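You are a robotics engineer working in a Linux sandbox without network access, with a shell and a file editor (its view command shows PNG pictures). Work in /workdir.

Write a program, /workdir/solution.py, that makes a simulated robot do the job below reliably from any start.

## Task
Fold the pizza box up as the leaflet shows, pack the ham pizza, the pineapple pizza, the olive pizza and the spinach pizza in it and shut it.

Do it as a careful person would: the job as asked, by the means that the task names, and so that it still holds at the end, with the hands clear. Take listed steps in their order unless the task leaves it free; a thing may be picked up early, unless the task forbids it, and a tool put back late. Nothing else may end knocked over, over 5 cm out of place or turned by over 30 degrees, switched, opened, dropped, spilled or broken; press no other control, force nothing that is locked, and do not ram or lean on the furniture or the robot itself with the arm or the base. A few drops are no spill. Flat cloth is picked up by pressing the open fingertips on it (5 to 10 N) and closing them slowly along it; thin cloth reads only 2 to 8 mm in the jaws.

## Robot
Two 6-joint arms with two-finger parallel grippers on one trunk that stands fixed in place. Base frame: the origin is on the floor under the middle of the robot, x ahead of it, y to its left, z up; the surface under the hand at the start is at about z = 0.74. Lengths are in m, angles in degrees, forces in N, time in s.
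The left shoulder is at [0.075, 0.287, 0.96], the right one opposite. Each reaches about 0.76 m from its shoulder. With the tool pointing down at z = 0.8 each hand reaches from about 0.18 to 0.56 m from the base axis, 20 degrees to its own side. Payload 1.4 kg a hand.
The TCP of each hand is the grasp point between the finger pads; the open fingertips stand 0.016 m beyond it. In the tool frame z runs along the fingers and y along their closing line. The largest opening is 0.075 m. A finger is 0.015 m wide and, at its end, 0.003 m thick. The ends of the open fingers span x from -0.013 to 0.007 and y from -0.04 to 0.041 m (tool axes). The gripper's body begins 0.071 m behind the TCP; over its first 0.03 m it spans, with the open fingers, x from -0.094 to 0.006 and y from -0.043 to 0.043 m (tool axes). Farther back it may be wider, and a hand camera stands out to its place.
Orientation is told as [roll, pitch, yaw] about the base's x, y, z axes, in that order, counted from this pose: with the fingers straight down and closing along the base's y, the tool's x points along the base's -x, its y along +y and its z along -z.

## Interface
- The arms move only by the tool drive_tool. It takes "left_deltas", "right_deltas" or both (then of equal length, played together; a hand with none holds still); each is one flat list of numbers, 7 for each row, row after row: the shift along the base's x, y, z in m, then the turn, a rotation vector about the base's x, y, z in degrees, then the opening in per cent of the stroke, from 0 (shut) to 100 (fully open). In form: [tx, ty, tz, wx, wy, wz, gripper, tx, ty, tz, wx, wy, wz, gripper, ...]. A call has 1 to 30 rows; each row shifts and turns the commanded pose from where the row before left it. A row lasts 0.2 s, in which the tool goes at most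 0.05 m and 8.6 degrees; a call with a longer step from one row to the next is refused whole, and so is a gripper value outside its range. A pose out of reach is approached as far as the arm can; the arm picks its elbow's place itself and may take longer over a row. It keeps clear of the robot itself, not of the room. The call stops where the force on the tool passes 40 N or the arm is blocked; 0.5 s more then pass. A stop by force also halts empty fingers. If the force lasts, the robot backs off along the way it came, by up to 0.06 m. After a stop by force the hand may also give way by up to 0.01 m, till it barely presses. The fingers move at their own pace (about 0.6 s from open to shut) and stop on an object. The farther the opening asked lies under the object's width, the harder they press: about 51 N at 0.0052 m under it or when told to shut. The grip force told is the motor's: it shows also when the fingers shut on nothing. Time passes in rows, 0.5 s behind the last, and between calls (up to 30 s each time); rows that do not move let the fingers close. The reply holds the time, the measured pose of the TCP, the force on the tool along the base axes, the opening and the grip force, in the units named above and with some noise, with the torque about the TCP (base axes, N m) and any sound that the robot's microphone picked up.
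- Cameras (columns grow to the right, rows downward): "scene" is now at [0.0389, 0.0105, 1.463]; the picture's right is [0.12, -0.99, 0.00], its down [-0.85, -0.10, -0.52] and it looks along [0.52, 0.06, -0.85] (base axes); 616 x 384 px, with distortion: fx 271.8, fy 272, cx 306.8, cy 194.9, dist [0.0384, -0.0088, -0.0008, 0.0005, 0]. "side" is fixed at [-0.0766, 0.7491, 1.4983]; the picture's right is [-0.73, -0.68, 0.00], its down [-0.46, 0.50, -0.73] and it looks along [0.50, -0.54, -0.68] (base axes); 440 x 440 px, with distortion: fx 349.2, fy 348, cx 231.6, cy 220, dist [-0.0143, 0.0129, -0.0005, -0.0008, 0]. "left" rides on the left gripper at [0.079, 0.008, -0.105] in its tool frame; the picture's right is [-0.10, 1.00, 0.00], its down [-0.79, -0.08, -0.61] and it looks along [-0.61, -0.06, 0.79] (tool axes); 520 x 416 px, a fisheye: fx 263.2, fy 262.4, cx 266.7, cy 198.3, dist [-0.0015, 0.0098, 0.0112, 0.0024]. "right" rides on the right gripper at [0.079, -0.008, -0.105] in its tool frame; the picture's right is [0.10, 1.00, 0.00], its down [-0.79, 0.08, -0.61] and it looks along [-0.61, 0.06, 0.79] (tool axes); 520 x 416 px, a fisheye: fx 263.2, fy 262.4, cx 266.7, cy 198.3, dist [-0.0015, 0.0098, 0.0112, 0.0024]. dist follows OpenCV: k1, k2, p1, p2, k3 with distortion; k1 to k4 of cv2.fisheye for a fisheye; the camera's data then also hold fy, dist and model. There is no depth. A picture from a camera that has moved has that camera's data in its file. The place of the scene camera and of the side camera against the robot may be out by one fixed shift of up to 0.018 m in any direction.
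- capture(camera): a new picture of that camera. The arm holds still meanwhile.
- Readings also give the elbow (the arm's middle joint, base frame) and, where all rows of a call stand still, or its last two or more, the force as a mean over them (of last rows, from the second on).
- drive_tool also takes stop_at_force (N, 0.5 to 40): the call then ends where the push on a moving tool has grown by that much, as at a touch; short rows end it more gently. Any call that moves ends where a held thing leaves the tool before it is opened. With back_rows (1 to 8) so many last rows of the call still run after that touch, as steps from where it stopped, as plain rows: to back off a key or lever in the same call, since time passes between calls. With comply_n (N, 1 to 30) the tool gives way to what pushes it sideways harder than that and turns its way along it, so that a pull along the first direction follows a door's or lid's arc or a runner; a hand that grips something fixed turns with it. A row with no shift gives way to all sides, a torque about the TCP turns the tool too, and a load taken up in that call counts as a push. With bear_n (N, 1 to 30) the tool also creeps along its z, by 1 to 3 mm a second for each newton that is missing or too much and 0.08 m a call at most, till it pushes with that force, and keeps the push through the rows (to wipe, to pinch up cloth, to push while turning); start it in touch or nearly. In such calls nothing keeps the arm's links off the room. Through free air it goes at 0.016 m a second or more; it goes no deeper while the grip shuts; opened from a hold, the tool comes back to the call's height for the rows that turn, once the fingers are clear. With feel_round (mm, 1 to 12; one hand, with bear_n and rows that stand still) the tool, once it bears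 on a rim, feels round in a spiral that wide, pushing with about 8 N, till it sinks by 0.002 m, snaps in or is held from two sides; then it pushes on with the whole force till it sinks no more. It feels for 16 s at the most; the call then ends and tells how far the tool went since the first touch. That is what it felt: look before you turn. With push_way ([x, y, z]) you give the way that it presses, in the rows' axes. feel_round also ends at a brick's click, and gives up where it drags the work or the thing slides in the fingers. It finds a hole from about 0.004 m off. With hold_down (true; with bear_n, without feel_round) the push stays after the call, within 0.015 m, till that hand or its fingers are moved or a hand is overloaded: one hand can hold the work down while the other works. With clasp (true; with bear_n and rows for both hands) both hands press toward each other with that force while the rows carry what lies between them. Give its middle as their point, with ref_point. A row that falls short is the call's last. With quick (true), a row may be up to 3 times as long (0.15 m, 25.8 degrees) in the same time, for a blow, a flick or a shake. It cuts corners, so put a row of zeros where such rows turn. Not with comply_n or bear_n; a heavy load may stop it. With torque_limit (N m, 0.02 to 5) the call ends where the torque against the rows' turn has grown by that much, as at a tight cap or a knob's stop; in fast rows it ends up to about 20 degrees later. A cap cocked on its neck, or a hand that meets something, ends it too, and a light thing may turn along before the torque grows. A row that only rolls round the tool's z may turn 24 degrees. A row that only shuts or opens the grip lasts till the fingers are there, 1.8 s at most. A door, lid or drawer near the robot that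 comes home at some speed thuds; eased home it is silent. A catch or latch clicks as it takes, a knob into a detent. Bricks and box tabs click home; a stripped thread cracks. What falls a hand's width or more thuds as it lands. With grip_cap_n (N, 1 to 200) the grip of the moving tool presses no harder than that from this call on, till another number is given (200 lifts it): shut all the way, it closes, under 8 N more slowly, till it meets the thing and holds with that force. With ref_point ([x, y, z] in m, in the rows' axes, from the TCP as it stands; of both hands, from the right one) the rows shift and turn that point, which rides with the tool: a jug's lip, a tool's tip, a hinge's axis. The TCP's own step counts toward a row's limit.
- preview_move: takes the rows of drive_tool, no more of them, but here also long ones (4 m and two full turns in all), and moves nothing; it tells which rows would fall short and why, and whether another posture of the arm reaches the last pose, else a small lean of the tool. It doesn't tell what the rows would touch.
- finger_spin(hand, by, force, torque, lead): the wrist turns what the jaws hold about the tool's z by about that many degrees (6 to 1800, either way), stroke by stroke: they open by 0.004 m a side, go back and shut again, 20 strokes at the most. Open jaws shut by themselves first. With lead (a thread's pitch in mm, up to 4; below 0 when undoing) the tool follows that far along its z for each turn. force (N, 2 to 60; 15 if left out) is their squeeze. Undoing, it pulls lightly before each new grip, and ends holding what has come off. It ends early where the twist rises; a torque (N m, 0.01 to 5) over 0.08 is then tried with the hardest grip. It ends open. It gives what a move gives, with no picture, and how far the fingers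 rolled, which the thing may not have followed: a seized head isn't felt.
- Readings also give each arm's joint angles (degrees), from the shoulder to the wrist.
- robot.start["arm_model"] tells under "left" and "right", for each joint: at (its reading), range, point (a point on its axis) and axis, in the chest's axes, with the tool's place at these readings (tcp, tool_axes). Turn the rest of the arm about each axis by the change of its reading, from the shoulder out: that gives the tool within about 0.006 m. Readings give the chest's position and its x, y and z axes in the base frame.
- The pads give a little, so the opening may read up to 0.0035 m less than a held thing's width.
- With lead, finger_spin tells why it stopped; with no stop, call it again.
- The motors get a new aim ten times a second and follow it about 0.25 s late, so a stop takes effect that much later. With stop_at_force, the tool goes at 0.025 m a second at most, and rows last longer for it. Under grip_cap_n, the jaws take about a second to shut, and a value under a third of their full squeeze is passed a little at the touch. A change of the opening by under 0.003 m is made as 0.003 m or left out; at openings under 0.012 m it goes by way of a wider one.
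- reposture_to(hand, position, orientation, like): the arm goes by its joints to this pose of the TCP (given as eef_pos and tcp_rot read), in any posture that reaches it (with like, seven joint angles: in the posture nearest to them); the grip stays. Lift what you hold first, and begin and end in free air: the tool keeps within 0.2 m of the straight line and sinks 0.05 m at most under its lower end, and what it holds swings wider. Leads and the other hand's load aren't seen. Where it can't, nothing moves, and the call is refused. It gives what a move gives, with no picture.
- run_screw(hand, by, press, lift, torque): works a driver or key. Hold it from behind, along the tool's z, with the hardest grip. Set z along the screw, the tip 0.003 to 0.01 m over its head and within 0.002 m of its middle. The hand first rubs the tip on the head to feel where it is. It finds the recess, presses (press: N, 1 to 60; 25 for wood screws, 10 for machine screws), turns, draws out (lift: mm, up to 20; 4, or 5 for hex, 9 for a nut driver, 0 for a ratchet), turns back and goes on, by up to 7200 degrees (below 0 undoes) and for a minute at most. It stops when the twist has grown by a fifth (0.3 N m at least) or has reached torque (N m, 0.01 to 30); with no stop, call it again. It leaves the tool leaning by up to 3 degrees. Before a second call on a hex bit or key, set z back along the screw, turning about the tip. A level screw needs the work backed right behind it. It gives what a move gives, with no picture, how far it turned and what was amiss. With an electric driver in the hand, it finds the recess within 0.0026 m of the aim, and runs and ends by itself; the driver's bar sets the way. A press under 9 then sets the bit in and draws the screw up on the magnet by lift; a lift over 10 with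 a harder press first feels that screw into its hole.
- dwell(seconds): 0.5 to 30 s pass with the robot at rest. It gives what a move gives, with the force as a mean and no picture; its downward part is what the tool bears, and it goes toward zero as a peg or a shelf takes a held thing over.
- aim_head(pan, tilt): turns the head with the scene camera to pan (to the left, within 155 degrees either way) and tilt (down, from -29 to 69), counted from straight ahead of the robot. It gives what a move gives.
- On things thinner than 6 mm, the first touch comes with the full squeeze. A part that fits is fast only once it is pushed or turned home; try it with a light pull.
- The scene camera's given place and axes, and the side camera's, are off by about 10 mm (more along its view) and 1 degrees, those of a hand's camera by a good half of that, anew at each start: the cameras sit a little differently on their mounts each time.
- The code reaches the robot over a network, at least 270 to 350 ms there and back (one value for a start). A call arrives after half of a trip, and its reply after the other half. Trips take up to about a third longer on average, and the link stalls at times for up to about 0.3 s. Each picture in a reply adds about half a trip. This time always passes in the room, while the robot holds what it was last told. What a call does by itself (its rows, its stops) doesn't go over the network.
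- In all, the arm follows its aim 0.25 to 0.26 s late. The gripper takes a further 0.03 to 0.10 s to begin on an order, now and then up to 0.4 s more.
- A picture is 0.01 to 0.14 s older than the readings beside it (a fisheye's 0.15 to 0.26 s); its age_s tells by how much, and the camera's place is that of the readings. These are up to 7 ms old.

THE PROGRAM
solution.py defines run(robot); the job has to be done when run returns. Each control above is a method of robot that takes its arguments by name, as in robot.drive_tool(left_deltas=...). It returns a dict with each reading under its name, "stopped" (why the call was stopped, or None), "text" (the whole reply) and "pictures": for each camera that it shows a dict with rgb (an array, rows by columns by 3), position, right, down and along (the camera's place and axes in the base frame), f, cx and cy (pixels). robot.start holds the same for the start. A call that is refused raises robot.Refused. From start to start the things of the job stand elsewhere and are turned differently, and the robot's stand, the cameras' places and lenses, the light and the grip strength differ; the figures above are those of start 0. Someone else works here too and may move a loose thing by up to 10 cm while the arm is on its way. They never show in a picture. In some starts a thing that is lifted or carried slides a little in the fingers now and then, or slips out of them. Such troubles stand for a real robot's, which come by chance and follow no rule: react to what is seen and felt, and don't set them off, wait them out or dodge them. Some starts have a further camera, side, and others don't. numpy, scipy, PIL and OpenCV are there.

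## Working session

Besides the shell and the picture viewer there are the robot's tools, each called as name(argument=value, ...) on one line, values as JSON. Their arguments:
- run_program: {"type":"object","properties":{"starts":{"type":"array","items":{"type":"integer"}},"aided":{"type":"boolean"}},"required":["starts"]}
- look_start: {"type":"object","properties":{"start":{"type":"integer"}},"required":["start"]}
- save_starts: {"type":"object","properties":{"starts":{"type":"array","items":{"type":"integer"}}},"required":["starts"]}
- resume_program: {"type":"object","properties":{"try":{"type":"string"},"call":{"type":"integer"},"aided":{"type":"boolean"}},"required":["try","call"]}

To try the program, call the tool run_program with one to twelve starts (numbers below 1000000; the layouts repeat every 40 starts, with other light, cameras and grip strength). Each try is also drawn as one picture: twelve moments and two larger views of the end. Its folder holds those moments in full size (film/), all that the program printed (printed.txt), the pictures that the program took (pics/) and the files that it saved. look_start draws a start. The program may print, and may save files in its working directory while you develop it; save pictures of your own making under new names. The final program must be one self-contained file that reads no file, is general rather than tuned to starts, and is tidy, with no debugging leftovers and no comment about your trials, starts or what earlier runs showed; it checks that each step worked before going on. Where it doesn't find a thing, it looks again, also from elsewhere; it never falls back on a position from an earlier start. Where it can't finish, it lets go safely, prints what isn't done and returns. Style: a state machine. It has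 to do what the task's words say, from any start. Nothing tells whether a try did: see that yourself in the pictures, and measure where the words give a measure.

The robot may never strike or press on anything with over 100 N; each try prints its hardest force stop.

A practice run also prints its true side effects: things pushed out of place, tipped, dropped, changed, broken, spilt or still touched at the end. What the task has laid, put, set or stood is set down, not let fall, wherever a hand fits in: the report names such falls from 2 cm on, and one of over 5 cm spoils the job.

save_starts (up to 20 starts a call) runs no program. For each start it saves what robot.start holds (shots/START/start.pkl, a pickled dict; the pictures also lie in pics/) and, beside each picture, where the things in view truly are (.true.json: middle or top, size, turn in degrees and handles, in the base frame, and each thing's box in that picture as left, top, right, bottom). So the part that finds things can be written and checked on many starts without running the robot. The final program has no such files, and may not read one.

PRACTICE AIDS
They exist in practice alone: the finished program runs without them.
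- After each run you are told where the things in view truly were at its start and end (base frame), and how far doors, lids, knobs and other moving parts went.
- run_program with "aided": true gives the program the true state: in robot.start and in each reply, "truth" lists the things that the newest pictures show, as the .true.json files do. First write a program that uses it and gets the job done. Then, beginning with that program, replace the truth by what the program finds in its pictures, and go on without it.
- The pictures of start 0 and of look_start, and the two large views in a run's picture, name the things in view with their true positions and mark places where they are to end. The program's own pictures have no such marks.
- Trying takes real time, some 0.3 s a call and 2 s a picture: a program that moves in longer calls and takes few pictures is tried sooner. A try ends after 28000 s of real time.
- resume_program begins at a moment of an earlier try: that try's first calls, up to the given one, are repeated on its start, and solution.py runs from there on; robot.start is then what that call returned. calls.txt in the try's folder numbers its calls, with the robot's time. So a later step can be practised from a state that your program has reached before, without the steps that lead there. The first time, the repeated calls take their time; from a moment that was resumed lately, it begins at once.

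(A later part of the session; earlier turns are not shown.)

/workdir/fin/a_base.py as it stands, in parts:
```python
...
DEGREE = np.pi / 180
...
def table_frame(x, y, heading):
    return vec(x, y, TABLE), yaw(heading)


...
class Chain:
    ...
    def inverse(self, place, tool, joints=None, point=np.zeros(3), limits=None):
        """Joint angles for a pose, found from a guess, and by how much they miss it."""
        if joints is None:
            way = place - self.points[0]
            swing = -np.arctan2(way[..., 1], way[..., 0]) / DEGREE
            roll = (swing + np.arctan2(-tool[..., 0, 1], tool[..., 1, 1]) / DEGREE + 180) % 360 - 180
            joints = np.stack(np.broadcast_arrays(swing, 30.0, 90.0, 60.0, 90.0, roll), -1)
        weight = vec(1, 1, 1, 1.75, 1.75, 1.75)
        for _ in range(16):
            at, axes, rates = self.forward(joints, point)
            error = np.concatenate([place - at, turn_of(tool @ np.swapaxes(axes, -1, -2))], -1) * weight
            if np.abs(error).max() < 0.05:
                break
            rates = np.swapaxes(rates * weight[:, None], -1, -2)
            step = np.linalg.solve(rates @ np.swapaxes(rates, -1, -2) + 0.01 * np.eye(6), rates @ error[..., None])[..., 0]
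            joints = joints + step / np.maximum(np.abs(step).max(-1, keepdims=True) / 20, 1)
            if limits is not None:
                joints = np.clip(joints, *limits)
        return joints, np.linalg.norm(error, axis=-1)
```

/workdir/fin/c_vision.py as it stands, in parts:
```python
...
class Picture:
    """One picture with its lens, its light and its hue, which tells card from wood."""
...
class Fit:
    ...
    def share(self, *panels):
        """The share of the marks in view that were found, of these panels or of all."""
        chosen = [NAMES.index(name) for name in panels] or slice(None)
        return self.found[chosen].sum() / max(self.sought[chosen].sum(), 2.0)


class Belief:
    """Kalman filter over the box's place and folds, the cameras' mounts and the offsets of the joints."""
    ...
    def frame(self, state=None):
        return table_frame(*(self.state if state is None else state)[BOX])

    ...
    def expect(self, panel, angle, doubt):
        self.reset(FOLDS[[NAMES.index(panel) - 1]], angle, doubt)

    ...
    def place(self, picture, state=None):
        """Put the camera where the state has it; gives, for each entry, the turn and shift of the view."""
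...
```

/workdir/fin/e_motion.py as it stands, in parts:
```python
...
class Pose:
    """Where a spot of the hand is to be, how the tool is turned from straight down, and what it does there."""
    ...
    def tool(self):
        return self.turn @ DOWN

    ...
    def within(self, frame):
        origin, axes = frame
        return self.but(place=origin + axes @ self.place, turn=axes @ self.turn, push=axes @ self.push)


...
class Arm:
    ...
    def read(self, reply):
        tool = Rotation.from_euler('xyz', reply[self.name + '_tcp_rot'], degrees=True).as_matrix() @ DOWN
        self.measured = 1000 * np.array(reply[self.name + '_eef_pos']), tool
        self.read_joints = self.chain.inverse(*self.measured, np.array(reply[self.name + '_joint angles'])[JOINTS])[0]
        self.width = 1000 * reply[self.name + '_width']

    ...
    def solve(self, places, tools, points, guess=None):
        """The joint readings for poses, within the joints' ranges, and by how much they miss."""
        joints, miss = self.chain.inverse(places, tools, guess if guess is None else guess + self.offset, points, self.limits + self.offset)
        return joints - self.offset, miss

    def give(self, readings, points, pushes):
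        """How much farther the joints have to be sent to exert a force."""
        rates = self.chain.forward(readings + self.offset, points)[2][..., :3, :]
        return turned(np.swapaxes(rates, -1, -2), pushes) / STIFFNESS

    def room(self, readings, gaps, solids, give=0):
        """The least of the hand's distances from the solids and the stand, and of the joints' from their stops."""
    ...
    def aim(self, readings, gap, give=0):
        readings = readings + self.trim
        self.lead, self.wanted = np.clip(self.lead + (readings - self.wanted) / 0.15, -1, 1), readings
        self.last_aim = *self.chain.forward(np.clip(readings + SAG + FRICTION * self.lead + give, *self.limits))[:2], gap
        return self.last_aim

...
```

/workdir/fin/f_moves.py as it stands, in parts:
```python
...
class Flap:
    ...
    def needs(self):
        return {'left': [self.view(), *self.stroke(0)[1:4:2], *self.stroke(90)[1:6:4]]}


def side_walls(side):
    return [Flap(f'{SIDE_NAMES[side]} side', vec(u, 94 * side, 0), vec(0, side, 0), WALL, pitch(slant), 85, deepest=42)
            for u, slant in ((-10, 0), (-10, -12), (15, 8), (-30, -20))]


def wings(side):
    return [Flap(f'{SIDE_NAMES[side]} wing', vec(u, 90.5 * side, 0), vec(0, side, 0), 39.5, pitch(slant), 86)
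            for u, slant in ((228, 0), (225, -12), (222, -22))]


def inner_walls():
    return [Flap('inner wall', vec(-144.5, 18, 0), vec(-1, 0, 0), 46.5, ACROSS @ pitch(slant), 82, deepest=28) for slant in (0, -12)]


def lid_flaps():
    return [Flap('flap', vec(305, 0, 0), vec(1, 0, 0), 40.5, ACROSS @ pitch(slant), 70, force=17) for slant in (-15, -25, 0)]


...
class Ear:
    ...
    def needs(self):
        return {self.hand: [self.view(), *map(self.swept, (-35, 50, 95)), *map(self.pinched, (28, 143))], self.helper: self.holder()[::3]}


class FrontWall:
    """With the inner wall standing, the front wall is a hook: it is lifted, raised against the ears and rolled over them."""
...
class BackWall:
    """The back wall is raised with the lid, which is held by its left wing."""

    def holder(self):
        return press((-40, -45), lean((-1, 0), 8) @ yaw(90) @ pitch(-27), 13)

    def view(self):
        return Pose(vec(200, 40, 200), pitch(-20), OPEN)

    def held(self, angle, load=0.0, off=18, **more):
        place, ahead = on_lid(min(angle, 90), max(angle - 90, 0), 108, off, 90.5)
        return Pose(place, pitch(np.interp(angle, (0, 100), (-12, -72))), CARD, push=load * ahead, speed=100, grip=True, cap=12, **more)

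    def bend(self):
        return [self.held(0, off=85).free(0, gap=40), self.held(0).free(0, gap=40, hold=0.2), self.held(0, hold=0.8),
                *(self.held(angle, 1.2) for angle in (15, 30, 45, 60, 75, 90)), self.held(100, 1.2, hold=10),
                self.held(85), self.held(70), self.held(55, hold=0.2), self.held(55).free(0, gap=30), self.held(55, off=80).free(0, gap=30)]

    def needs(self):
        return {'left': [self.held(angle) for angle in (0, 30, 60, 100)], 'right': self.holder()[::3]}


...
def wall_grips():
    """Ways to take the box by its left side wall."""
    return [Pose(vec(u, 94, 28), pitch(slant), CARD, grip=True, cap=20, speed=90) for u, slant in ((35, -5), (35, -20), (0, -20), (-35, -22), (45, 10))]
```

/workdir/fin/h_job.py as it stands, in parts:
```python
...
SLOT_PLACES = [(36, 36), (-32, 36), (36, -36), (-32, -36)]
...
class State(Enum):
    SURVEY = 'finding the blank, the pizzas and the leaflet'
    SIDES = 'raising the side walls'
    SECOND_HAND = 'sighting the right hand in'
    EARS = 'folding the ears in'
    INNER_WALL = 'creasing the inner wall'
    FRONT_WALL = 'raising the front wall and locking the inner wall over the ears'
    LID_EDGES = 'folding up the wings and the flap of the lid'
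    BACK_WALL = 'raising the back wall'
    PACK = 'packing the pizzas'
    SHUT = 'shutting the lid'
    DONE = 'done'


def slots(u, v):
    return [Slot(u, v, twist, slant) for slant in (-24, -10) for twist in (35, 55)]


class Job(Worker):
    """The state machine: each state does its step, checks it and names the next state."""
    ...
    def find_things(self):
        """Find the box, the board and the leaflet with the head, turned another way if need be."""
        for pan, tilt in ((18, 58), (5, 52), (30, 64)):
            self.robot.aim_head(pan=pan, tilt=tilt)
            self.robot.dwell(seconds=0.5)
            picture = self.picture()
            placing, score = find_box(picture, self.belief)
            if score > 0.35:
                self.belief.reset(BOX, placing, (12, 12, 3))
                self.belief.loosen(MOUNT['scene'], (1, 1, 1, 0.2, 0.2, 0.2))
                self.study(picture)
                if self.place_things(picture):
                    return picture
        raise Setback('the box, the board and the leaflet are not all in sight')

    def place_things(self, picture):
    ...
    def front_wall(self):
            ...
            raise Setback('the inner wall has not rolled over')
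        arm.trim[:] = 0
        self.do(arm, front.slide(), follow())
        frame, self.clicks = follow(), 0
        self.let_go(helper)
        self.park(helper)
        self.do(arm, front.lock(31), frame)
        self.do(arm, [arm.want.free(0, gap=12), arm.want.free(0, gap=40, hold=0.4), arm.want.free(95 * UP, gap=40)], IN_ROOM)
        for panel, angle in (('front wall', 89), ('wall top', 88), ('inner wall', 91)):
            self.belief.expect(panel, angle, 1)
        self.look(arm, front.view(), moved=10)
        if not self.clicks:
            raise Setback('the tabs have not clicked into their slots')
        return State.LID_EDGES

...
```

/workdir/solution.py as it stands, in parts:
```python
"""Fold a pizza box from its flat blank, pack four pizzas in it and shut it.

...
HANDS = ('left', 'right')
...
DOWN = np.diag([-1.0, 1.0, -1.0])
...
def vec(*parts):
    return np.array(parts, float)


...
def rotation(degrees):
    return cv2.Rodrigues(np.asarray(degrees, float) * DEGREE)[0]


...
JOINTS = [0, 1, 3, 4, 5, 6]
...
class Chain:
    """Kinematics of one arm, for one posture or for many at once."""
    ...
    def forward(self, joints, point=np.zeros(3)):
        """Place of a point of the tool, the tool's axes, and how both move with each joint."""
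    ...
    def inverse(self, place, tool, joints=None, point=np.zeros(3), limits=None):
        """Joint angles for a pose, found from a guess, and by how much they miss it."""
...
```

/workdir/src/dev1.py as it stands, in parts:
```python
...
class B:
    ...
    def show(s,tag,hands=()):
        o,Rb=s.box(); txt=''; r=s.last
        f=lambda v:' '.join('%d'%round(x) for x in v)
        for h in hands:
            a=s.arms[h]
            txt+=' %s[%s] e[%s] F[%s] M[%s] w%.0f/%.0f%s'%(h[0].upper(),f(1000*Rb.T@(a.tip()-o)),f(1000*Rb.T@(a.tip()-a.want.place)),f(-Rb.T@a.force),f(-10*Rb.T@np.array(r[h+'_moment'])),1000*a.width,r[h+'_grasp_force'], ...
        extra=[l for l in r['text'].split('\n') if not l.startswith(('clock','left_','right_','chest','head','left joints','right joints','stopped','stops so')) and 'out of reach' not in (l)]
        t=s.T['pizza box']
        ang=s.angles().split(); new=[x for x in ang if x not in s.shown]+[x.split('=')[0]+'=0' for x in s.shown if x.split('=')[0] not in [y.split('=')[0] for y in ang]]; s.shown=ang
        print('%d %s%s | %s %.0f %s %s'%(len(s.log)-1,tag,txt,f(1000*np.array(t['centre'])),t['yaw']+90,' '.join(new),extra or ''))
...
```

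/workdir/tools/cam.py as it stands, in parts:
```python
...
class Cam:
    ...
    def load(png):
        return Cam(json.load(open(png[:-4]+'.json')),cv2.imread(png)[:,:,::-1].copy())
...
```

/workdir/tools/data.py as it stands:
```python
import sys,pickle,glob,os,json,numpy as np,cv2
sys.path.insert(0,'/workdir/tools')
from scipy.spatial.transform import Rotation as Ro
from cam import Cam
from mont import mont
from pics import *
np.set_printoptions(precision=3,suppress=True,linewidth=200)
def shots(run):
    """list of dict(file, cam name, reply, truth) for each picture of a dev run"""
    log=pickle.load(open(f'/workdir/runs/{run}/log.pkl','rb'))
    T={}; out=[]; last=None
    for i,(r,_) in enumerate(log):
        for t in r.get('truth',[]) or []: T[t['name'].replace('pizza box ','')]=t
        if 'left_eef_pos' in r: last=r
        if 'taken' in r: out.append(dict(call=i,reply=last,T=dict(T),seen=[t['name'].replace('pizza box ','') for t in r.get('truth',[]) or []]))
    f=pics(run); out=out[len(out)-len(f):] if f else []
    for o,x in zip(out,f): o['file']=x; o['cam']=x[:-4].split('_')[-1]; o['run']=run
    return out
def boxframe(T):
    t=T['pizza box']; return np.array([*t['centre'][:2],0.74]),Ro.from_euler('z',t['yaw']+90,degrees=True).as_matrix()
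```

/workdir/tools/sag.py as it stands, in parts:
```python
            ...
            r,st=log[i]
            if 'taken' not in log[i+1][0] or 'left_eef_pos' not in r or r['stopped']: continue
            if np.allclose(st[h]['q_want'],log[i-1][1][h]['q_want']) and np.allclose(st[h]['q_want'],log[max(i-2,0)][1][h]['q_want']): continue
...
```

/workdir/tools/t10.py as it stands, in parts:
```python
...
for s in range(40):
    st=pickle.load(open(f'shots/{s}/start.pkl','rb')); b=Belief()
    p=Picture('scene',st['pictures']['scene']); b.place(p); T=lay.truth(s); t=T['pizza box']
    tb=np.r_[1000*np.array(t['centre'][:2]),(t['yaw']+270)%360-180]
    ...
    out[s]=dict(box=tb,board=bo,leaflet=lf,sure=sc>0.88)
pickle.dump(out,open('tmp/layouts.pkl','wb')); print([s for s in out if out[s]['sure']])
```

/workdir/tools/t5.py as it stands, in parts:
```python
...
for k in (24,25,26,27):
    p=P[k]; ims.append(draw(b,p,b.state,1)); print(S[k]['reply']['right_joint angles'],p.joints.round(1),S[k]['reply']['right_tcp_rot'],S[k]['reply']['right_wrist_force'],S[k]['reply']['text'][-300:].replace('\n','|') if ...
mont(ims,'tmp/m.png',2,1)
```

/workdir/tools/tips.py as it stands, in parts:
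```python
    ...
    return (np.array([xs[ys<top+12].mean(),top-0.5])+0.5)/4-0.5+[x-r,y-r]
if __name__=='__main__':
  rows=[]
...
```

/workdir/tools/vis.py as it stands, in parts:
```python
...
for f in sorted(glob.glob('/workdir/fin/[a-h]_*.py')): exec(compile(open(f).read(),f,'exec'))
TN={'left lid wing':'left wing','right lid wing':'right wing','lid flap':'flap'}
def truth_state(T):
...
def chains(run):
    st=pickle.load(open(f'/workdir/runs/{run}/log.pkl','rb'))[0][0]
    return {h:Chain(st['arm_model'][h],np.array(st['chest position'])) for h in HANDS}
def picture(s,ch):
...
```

```bash
cd /workdir; sed -i 's/if score > 0.35:/if score > 0.25:/' fin/h_job.py; cat > tools/plan.py <<'E'
from vis import *
import time
LAY=pickle.load(open('tmp/layouts.pkl','rb'))
class P(Job):
    def carry(s,placing,grip):
        s.belief.state[BOX]=placing; s.txt+=' >%d,%d,%d'%tuple(placing)
    def arrange(s,ways,later=(),name=''):
        w=Job.arrange(s,ways,later); s.txt+=' %s%d:%d'%(name,[w is x for x in ways].index(True),s.room(w.needs())[0]); return w
def make(s,k=0):
    st=pickle.load(open(f'shots/{s}/start.pkl','rb')); j=P(types.SimpleNamespace(start=st)); j.txt=''; l=LAY[s]
    j.belief.state[BOX]=l['box']; lf=l['leaflet'] if l['sure'] else vec(560,380,0)
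    for h in HANDS: j.belief.state[OFFSET[h]]=k*vec(0,-.65,.8,-1,0,0)
    global find_board,find_leaflet
    find_board=lambda p:(l['board'],1); find_leaflet=lambda p:(lf,1)
    j.place_things(Picture('scene',st['pictures']['scene'])); return j
def sim(s,k):
    j=make(s,k); E=lambda n,a:j.belief.expect(n,a,1)
    j.arrange(side_walls(LEFT),name='ls'); E('left side',88)
    j.arrange(side_walls(RIGHT),[[Ear(x,BACK)] for x in (LEFT,RIGHT)],'rs'); E('right side',88)
    ears=[Ear(RIGHT,BACK),Ear(LEFT,BACK),Ear(RIGHT,FRONT),Ear(LEFT,FRONT)]; steps=[[e] for e in ears]+[inner_walls(),[FrontWall()]]
    for i,e in enumerate(ears): j.arrange([e],steps[i+1:i+3],''.join(w[0] for w in e.panel.split())); E(e.panel,90)
    j.arrange(inner_walls(),[[FrontWall()]],'iw'); E('inner wall',90)
    j.arrange([FrontWall()],name='fw'); E('front wall',89); E('wall top',88)
    steps=[wings(LEFT),wings(RIGHT),lid_flaps()]
    for i,f in enumerate(steps): j.arrange(f,steps[i+1:],['lw','rw','fl'][i]); E(f[0].panel,88)
    j.arrange([BackWall()],[slots(*SLOT_PLACES[0]),slots(*SLOT_PLACES[-1])],'bw'); E('back wall',39)
    for p in SLOT_PLACES: j.arrange(slots(*p),[slots(*SLOT_PLACES[-1])],'p')
    j.arrange([Lid(x,39,0) for x in (-12,-25)],name='lid')
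    print(s,LAY[s]['box'].round(),j.txt,flush=True)
if __name__=='__main__':
    for s in map(int,sys.argv[2:]): t=time.time(); sim(s,float(sys.argv[1])); print('   %.0fs'%(time.time()-t))
E
OMP_NUM_THREADS=1 python3 tools/plan.py 2 0 18 8
```

```text
0 [373. 142.  -2.]  ls0:32 rs1:15 >380,160,-10 rbe0:20 lbe0:40 >380,100,30 rfe0:-177 >420,140,0 lfe0:20 iw0:20 >420,140,10 fw0:22 >220,140,10 lw0:22 rw0:25 fl2:20 >340,140,-10 bw0:25 p0:58 p1:32 p0:39 p1:20 >340,140,10 lid1:27
   25s
18 [393.  75.  -2.]  ls3:17 rs0:23 >380,60,0 rbe0:25 >300,20,20 lbe0:26 >460,20,20 rfe0:-168 >420,120,-10 lfe0:21 iw0:11 >380,80,0 fw0:26 >200,60,10 lw2:21 >200,120,0 rw0:17 fl2:17 >320,100,-10 bw0:23 p0:55 p3:30 p0:43 p3:18 >320,20,30 lid0:27
   21s
8 [388.  50.   8.]  ls3:-1 >320,60,10 rs2:21 rbe0:25 lbe0:44 >460,20,30 rfe0:-142 >440,140,0 lfe0:22 iw1:23 >380,120,0 fw0:25 >200,80,0 lw1:43 rw0:13 fl2:16 >320,80,-10 bw0:24 p0:55 p3:30 p0:43 p3:18 >320,80,20 lid0:21
   21s
```

```bash
cd /workdir; cat > tools/t11.py <<'E'
from plan import *
def detail(j,needs,placing):
    j.belief.state[BOX]=placing; fr=j.belief.frame()
    for h,poses in needs.items():
        a=j.arms[h]
        for p in poses:
            w=p.within(fr); q,m=a.solve(w.place,w.tool,w.point); g=a.give(q,w.point,w.push)
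            print(h,p.place.round(),'q',q.round(),'give',g.round(),'miss %.0f'%m,'room %.0f'%a.room(q,w.gap,j.things.values(),g))
if __name__=='__main__':
    j=make(0,0)
    detail(j,Ear(RIGHT,FRONT).needs(),(410,143,0))
    import pickle
    l=pickle.load(open('runs/042_start0/log.pkl','rb'))
    for i in range(123,134): print(i,l[i][0].get('right_joint angles'))
E
python3 tools/t11.py
```

```text
right [-95. -80. 105.] q [48. 39. 80. 52. 82. 48.] give [0. 0. 0. 0. 0. 0.] miss 0 room 85
right [-114. -121.   10.] q [ 43.  20. 159. -21.  70. 117.] give [0. 0. 0. 0. 0. 0.] miss 253 room -6
right [-115.  -69.   12.] q [ 48.  21. 155. -19.  71. 117.] give [-0. -0. -0. -2.  1.  0.] miss 272 room -4
right [-89. -56.  16.] q [ 46.  23. 148. -15.  70. 117.] give [-1. -0. -0. -2.  2.  1.] miss 268 room -2
right [-137.  -80.   30.] q [ 54.  34. 109.  22.  91.  55.] give [0. 0. 0. 0. 0. 0.] miss 0 room 5
right [-67. -65.  34.] q [48. 43. 91. 30. 89. 49.] give [-0. -0. -0. -2.  1.  0.] miss 0 room 48
left [ 0. 73. 85.] q [ 1. 34. 97. 49. 65.  1.] give [0. 0. 0. 0. 0. 0.] miss 0 room 115
left [ 0. 35.  3.] q [  6.  44. 101.  32.  65.   7.] give [ 0.  3.  1. -2.  6. -1.] miss 0 room 102
123 [25.0, 37.1, 0.0, 87.7, 41.6, 63.4, 28.4]
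124 [24.9, 37.1, 0.0, 87.8, 41.5, 63.4, 28.4]
125 [55.5, 27.9, 0.0, 131.5, -2.1, 80.4, -101.4]
126 [60.1, 33.6, 0.0, 120.2, 1.2, 82.9, -96.9]
127 [57.3, 36.4, 0.0, 113.0, 4.8, 82.7, -99.2]
128 [60.5, 22.1, 0.0, 121.0, 10.4, 82.6, -96.6]
129 [54.6, 33.7, 0.0, 108.1, 23.0, 91.4, 55.6]
130 [50.8, 41.0, 0.0, 94.3, 29.9, 89.0, 52.1]
131 [49.1, 42.4, 0.0, 91.9, 33.2, 86.6, 49.9]
132 [48.8, 42.5, 0.0, 91.6, 33.3, 86.6, 49.5]
133 [52.9, 32.0, 0.0, 97.9, 32.6, 90.6, 53.8]
```

```bash
cd /workdir; python3 - <<'E'
s=open('fin/a_base.py').read()
old=s[s.index("            way = place - self.points[0]"):s.index("        weight = vec(1, 1, 1, 1.75")]
new='''            way, sense = place - self.points[0], self.axes[0, 2]
            swing = sense * np.arctan2(way[..., 1], way[..., 0]) / DEGREE
            roll = (swing + sense * np.arctan2(tool[..., 0, 1], tool[..., 1, 1]) / DEGREE + 180) % 360 - 180
            joints = np.stack(np.broadcast_arrays(swing, 30.0, 90.0, 60.0, 90.0, roll), -1)
'''
s=s.replace(old,new); open('fin/a_base.py','w').write(s)
E
python3 tools/t11.py | head -8; (OMP_NUM_THREADS=1 python3 tools/plan.py 0 0 18 8 21 37 30 23 > tmp/p1.txt &  OMP_NUM_THREADS=1 python3 tools/plan.py 5 0 18 8 21 37 30 23 > tmp/p2.txt; wait); cat tmp/p1.txt tmp/p2.txt | grep -v '^   '
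```

```text
right [-95. -80. 105.] q [48. 39. 80. 52. 82. 48.] give [0. 0. 0. 0. 0. 0.] miss 0 room 85
right [-114. -121.   10.] q [  55.   28.  131.   -3.   80. -102.] give [0. 0. 0. 0. 0. 0.] miss 0 room 24
right [-115.  -69.   12.] q [ 60.  34. 120.   2.  82. -97.] give [-0. -0. -0. -2.  1. -0.] miss 0 room 28
right [-89. -56.  16.] q [ 58.  37. 113.   7.  81. -99.] give [-1. -0. -0. -2.  2. -0.] miss 0 room 53
right [-137.  -80.   30.] q [ 54.  34. 109.  22.  91.  55.] give [0. 0. 0. 0. 0. 0.] miss 0 room 5
right [-67. -65.  34.] q [48. 43. 91. 30. 89. 49.] give [-0. -0. -0. -2.  1.  0.] miss 0 room 48
left [ 0. 73. 85.] q [ 1. 34. 97. 49. 65.  1.] give [0. 0. 0. 0. 0. 0.] miss 0 room 115
left [ 0. 35.  3.] q [  6.  44. 101.  32.  65.   7.] give [ 0.  3.  1. -2.  6. -1.] miss 0 room 102
0 [373. 142.  -2.]  ls0:33 rs1:15 >320,160,0 rbe0:20 lbe0:38 >440,160,0 rfe0:20 lfe0:32 iw1:30 >420,160,10 fw0:26 >220,160,10 lw0:40 rw0:30 fl2:18 >340,120,10 bw0:22 p0:72 p0:20 p0:33 p0:33 lid1:31
18 [393.  75.  -2.]  ls1:15 rs0:23 >380,60,0 rbe0:25 >300,20,20 lbe0:26 >460,40,-10 rfe0:18 lfe0:13 >440,40,10 iw1:27 fw0:19 >200,60,10 lw2:21 >200,100,0 rw0:19 fl2:14 >320,60,0 bw0:34 p0:60 p1:24 p0:60 p1:24 >320,20,30 lid0:27
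8 [388.  50.   8.]  ls3:-3 >320,60,10 rs2:22 rbe0:23 lbe0:44 >460,120,0 rfe0:19 lfe0:12 iw1:13 >380,120,0 fw0:20 >200,100,0 lw1:46 rw0:19 fl2:18 >320,80,0 bw0:25 p0:60 p1:24 p0:60 p1:24 lid1:16
21 [322. 116.  -8.]  ls0:33 rs2:18 rbe0:10 >360,120,-20 lbe0:15 >440,140,0 rfe0:20 lfe0:22 iw1:29 >380,120,0 fw0:20 >200,140,0 lw1:27 rw1:16 fl2:16 >340,120,0 bw0:20 p0:80 p1:44 p0:68 p1:44 >340,120,20 lid1:24
37 [376.  83.  -9.]  ls1:26 rs0:23 rbe0:14 >320,40,20 lbe0:33 >460,60,-10 rfe0:21 lfe0:23 >440,60,10 iw1:27 fw0:20 >200,80,10 lw1:20 rw0:13 fl2:28 >320,40,10 bw0:28 p0:67 p1:40 p0:51 p1:52 lid1:17
30 [286. 196. -21.]  ls2:28 rs2:12 >400,100,-10 rbe0:19 lbe0:19 >440,140,0 rfe0:20 lfe0:22 iw1:29 >380,120,0 fw0:20 >200,140,0 lw0:37 rw0:19 fl2:16 >360,140,0 bw0:25 p0:31 p0:32 p0:66 p0:32 >340,120,10 lid1:23
23 [298. 182.   2.]  ls2:26 rs2:18 rbe0:11 >380,160,-20 lbe0:19 >440,180,0 rfe0:20 lfe0:31 iw0:20 >420,180,10 fw0:23 >200,160,10 lw2:21 rw0:34 fl2:24 >360,140,10 bw0:23 p0:30 p0:40 p0:36 p0:41 >340,140,10 lid1:33
0 [373. 142.  -2.]  ls0:27 rs1:15 >340,180,-10 rbe0:20 lbe0:39 >440,180,0 rfe0:20 lfe0:19 iw1:15 >400,160,10 fw0:22 >220,160,10 lw0:25 rw0:29 fl2:18 >320,120,10 bw0:25 p0:65 p1:39 p0:29 p1:53 lid1:19
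18 [393.  75.  -2.]  ls3:20 rs0:22 >360,80,0 rbe0:30 >280,40,10 lbe0:20 >460,40,-10 rfe0:18 lfe0:13 >440,40,10 iw1:24 >420,40,10 fw0:21 >200,60,10 lw2:21 >200,120,0 rw0:17 fl2:17 >300,80,0 bw0:20 p0:39 p3:18 p0:41 p3:20 >320,20,30 lid0:27
8 [388.  50.   8.]  ls3:-3 >320,60,10 rs2:21 rbe0:28 lbe0:44 >440,120,0 rfe0:19 lfe0:8 iw1:13 >360,120,0 fw0:19 >200,80,10 lw1:42 rw0:13 fl2:30 >320,60,10 bw0:30 p0:67 p1:40 p0:81 p1:54 lid1:19
21 [322. 116.  -8.]  ls0:32 rs0:20 rbe0:10 >360,120,-20 lbe0:15 >440,140,0 rfe0:20 lfe0:22 iw1:14 >400,120,10 fw0:28 >220,100,10 lw1:38 rw0:15 fl2:16 >320,100,10 bw0:24 p0:66 p1:39 p0:60 p1:53 lid1:18
37 [376.  83.  -9.]  ls1:26 rs0:23 rbe0:14 >280,40,10 lbe0:20 >460,60,-10 rfe0:23 lfe0:23 >440,60,10 iw1:27 >420,60,10 fw0:20 >200,80,10 lw1:20 rw0:13 fl2:28 >300,80,0 bw0:22 p0:39 p3:18 p0:41 p3:20 >320,40,10 lid1:19
30 [286. 196. -21.]  ls2:28 rs2:14 >380,100,-10 rbe0:16 lbe0:22 >440,140,0 rfe0:21 lfe0:22 iw1:14 >400,140,10 fw0:25 >200,140,10 lw2:24 rw0:29 fl2:26 >320,120,10 bw0:23 p0:65 p1:39 p0:54 p1:36 lid1:19
23 [298. 182.   2.]  ls0:20 rs2:18 >300,160,0 rbe0:20 lbe0:14 >440,180,0 rfe0:20 lfe0:19 iw1:15 >400,160,10 fw0:22 >200,160,10 lw2:21 rw0:34 fl2:24 >320,120,10 bw0:23 p0:54 p1:39 p0:36 p1:38 lid1:19
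```

```bash
cd /workdir; cat > src/dev3.py <<'E'


# ================================================================ DEV ONLY
import pickle, glob, time, traceback
np.set_printoptions(precision=1, suppress=True, linewidth=200)
TN = {'left lid wing': 'left wing', 'right lid wing': 'right wing', 'lid flap': 'flap'}
AB = {n: {'lid': 'lid', 'flap': 'flap'}.get(n, ''.join(w[0] for w in n.split())) for n in NAMES}
fi = lambda v: ' '.join('%d' % round(x) for x in v)

class Tap:
    def __init__(s, robot, job): s.r, s.job, s.n, s.start, s.Refused = robot, job, 0, robot.start, robot.Refused
    def __getattr__(s, name):
        def call(**k):
            s.n += 1; r = getattr(s.r, name)(**k); s.job.see(r); return r
        return call

class Dev(Job):
    def __init__(s, robot):
        s.T, s.shown, s.f, s.cks, s.looks, s.clock = {}, None, open('dev.txt', 'w'), [], [], 0
        tap = Tap(robot, s); ck = None
        if 'arm_model' not in robot.start or robot.start['clock'] > 0:
            st = robot.start; key = np.r_[st['clock'] * 20, st['left_joint angles'], st['right_joint angles']]
            all_ = [c for f in sorted(glob.glob('/workdir/runs/*/ck.pkl')) for c in pickle.load(open(f, 'rb'))]
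            ck = min(all_, key=lambda c: np.abs(c['key'] - key).sum()); print('resume', ck['state'], ck['n'], np.abs(ck['key'] - key).sum().round(1))
            tap.start = {**ck['start'], **{k: v for k, v in st.items() if k != 'arm_model'}}; tap.n = ck['n']
        super().__init__(tap)
        s.start = {k: v for k, v in tap.start.items() if k != 'pictures'}
        if ck:
            s.belief.state, s.belief.spread = ck['belief']; s.T = ck['T']; s.state = State[ck['state']]
            s.__dict__.update(ck['job'])
            for h, a in s.arms.items():
                a.__dict__.update(ck['arms'][h]); a.want = Pose(**a.want)
        s.see(robot.start)
    def see(s, r):
        for t in r.get('truth', []) or []:
            n = t['name'].replace('pizza box ', ''); s.T[TN.get(n, n)] = t
        if 'left_eef_pos' in r: s.last = r; s.clock = r['clock']
    def truth(s):
        t = s.T.get('pizza box')
        if not t: return s.belief.state[:17].copy()
        return np.r_[1000 * np.array(t['centre'][:2]), (t['yaw'] + 270) % 360 - 180, [s.T[n]['now'] if n in s.T else 0 for n in NAMES[1:]]]
    def log(s, *a): print(s.robot.n, *a, file=s.f, flush=True)
    def angles(s, v, old=None): return ' '.join('%s=%d' % (AB[n], round(a)) for k, (n, a) in enumerate(zip(NAMES[1:], v[3:])) if abs(a - (0 if old is None else old[3 + k])) > 1.6)
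    def send(s, arm, rows, cap):
        n = s.clicks; trouble = super().send(arm, rows, cap); s.extra = (trouble[:110] if trouble else '') + ' CLICK' * (s.clicks > n)
        if s.extra: s.log('!!', s.extra)
        return trouble
    def show(s, tag, arm):
        tr = s.truth(); o, A = table_frame(*tr[:3]); r = s.last; h = arm.name
        if s.shown is None: s.shown = np.zeros(17)
        ch = s.angles(tr, s.shown); box = fi(tr[:3]) if np.abs(tr[:3] - s.shown[:3]).max() > 1.5 else ''
        m = np.abs(tr - s.shown) > 1.6; m[:3] = bool(box); s.shown[m] = tr[m]
        s.log(tag, '%s[%s] e[%s] F[%s] w%.0f/%.0f |' % (h[0].upper(), fi((arm.place() - o) @ A), fi((arm.place() - arm.want.place) @ A), fi(-np.array(r[h + '_wrist_force']) @ A), arm.width, r[h + '_grasp_force']), box, ch)
    def do(s, arm, poses, frame=None):
        frame = frame or s.belief.frame()
        for _, g in groupby(poses, lambda p: p.cap):
            g = list(g); cut = [k + 1 for k, p in enumerate(g[:-1]) if p.hold >= SPLIT]
            for a, b in zip([0] + cut, cut + [len(g)]):
                super().do(arm, g[a:b], frame); s.show('do', arm)
    def travel(s, arm, pose, frame=None):
        super().travel(arm, pose, frame); s.show('go', arm)
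    def picture(s, arm=None):
        p = super().picture(arm); p.n = s.robot.n; p.truth = s.truth(); return p
    def study(s, picture, panel=None, angles=(None,), moved=4):
        s.looks.append(dict(n=picture.n, cam=picture.name, joints=picture.joints, belief=(s.belief.state.copy(), s.belief.spread.copy()), panel=panel, angles=list(angles), moved=moved, truth=picture.truth))
        t = time.process_time(); fit = super().study(picture, panel, angles, moved); t = time.process_time() - t
        e = s.belief.state[:17] - picture.truth
        s.log('SEE', picture.n, picture.name, panel or '', 'FAIL' if not fit else 'sh %.2f' % fit.share() + (' %.2f a=%d' % (fit.share(panel), s.belief[panel]) if panel else ''), 'err', e[:3], ' '.join('%s%+d' % (AB[n], round(x)) for n, x in zip(NAMES[1:], e[3:]) if abs(x) > 3), '%.1fs' % t)
        return fit
    def calibrate(s, arm):
        super().calibrate(arm); s.log('offset', arm.name, arm.offset, s.belief.state[MOUNT[arm.name]])
    def checkpoint(s):
        s.robot.dwell(seconds=0.5); r = s.last
        s.cks.append(dict(key=np.r_[r['clock'] * 20, r['left_joint angles'], r['right_joint angles']], n=s.robot.n, state=s.state.name, start=s.start, T=dict(s.T),
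            belief=(s.belief.state.copy(), s.belief.spread.copy()), job={k: pickle.loads(pickle.dumps(getattr(s, k))) for k in KEEP},
            arms={h: {**{k: np.copy(getattr(a, k)) for k in ('wanted', 'lead', 'trim')}, 'sent': a.sent, 'last_aim': getattr(a, 'last_aim', None), 'want': dict(a.want.__dict__)} for h, a in s.arms.items()}))
        s.save(); s.log('CHECKPOINT', s.state.name)
    def save(s):
        pickle.dump(s.cks, open('ck.pkl', 'wb')); pickle.dump((s.start, s.looks), open('looks.pkl', 'wb'))
    def arrange(s, ways, later=()):
        s.checkpoint(); w = super().arrange(ways, later)
        s.log('ARRANGE', type(w).__name__, getattr(w, 'panel', ''), [w is x for x in ways].index(True), 'room %d' % s.room(w.needs())[0]); return w
    def carry(s, placing, grip):
        s.log('CARRY', placing, grip.place); super().carry(placing, grip)
    def step(s):
        old = s.state; super().step(); tr = s.truth()
        if old is not s.state:
            line = '%s %ds [%s] %s' % (old.name, s.clock, fi(tr[:3]), s.angles(tr, getattr(s, 'told', None))); s.told = tr; print(line); s.log('==', line)
        if old.name == STOP_AFTER and old is not s.state or sum(s.setbacks.values()) >= MAX_SETBACKS:
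            s.checkpoint(); raise SystemExit
    def free_hands(s):
        s.log('SETBACK'); print('  at call', s.robot.n, s.angles(s.truth())); super().free_hands()

def run(robot):
    job = Dev(robot)
    try:
        job.run()
    except SystemExit:
        pass
    finally:
        job.save()
KEEP = ('things', 'board', 'packed')
E
cat > build.sh <<'E'
#!/bin/bash
# build.sh STOP_AFTER MAX_SETBACKS SPLIT   (no arguments: the final program)
cd /workdir; cat fin/[a-h]_*.py > solution.py
if [ -n "$1" ]; then cat src/dev3.py >> solution.py; echo "STOP_AFTER, MAX_SETBACKS, SPLIT = '$1', ${2:-2}, ${3:-5}" >> solution.py; [ -f exp3.py ] && cat exp3.py >> solution.py; fi
python3 -m py_compile solution.py && wc -l solution.py
E
chmod +x build.sh
cat > tools/fake.py <<'E'
"""Kinematic smoke test: perfect tracking, looks stubbed."""
from plan import *
class Fake:
    class Refused(Exception): pass
    def __init__(s,st):
        s.start=st; s.ch={h:Chain(st['arm_model'][h],np.array(st['chest position'])) for h in HANDS}; s.r={k:v for k,v in st.items()}; s.r['stopped']=None; s.r['text']='heard: click'; s.t=0; s.n=0
        s.cmd={h:[1000*np.array(st[h+'_eef_pos']),Rotation.from_euler('xyz',st[h+'_tcp_rot'],degrees=True).as_matrix()@DOWN] for h in HANDS}; s.q={h:np.array(st[h+'_joint angles'])[JOINTS] for h in HANDS}; s.worst=0
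    def drive_tool(s,grip_cap_n=200,**k):
        for h in HANDS:
            if h+'_deltas' not in k: continue
            rows=np.reshape(k[h+'_deltas'],(-1,7)); assert 0<len(rows)<=30; s.t+=0.2*len(rows)+0.9; s.n+=1
            for r in rows:
                assert np.linalg.norm(r[:3])<=0.05 and np.linalg.norm(r[3:6])<=8.6 and 0<=r[6]<=100
                s.cmd[h]=[s.cmd[h][0]+1000*r[:3],rotation(r[3:6])@s.cmd[h][1]]; s.q[h],m=s.ch[h].inverse(*s.cmd[h],s.q[h],limits=s.ch[h].limits); s.worst=max(s.worst,m)
            a=s.job.arms[h]; q=s.q[h] if not a.want.push.any() else a.wanted; p,R,_=s.ch[h].forward(q); q7=np.zeros(7); q7[JOINTS]=q
            s.r.update({h+'_eef_pos':p/1000,h+'_tcp_rot':Rotation.from_matrix(R@DOWN).as_euler('xyz',degrees=True),h+'_joint angles':q7,h+'_width':a.want.gap/1000})
        return s.r
    def aim_head(s,**k): return s.r
    def dwell(s,**k): return s.r
    def capture(s,camera): s.t+=0.6; return s.r
class J(Job):
    def study(s,picture,panel=None,angles=(None,),moved=4):
        if panel and len(angles)>2: s.belief.expect(panel,min(max(angles)-(25 if max(angles)<85 else 8),90),1)
        return Fit(0,0,0,np.full(15,5.),np.full(15,5.))
    def spot_pizzas(s,picture,middle,reach,base):
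        o,A=s.belief.frame()
        if base==CARD: return [(o+A@vec(*p,0))[:2] for p in SLOT_PLACES[:len(s.packed)+1]]
        return [(s.board[0]+s.board[1]@vec(*p,0))[:2] for p in [(45,45),(-45,45),(45,-45),(-45,-45)][len(s.packed):]]
    def step(s):
        old=s.state; Job.step(s); print(old.name,'%ds'%s.robot.t,s.robot.n,'miss %.1f'%s.robot.worst,s.belief.state[:3].round()); s.robot.worst=0
for s in map(int,sys.argv[1:]):
    import vis; l=LAY[s]; vis.find_box=lambda p,b:(l['box'],1); vis.find_board=lambda p:(l['board'],1); vis.find_leaflet=lambda p:(l['leaflet'] if l['sure'] else vec(560,380,0),1)
    Belief.sight_fingertips=lambda *a:True
    r=Fake(pickle.load(open(f'shots/{s}/start.pkl','rb'))); j=r.job=J(r); j.run()
E
sed -i 's/^    global find_board,find_leaflet/    import vis/; s/^    find_board=lambda p:(l\[.board.\],1); find_leaflet=lambda p:(lf,1)/    vis.find_board=lambda p:(l["board"],1); vis.find_leaflet=lambda p:(lf,1)/' tools/plan.py
OMP_NUM_THREADS=1 python3 tools/fake.py 0
```

```text
SURVEY 42s 14 miss 0.0 [373. 142.  -2.]
SIDES 204s 72 miss 0.1 [373. 142.  -2.]
SECOND_HAND 245s 90 miss 0.1 [320. 140.   0.]
EARS 509s 175 miss 0.1 [440. 140.   0.]
INNER_WALL 566s 195 miss 0.0 [440. 140.   0.]
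FRONT_WALL 662s 237 miss 0.1 [380. 120.   0.]
LID_EDGES 909s 324 miss 0.1 [240. 120.  10.]
BACK_WALL 978s 348 miss 0.0 [340. 120.  10.]
PACK 1100s 399 miss 0.1 [340. 120.  10.]
Setback in shutting the lid: the lid does not stay shut
SHUT 1224s 438 miss 0.1 [340. 120.  10.]
Setback in shutting the lid: the lid does not stay shut
SHUT 1338s 475 miss 0.0 [373. 142.  -2.]
Setback in shutting the lid: the lid does not stay shut
SHUT 1452s 512 miss 0.0 [373. 142.  -2.]
Setback in shutting the lid: the lid does not stay shut
SHUT 1566s 549 miss 0.0 [373. 142.  -2.]
Not done: shutting the lid.
```

```bash
cd /workdir; ./build.sh EARS 1 5
```

```text
1625 solution.py
```

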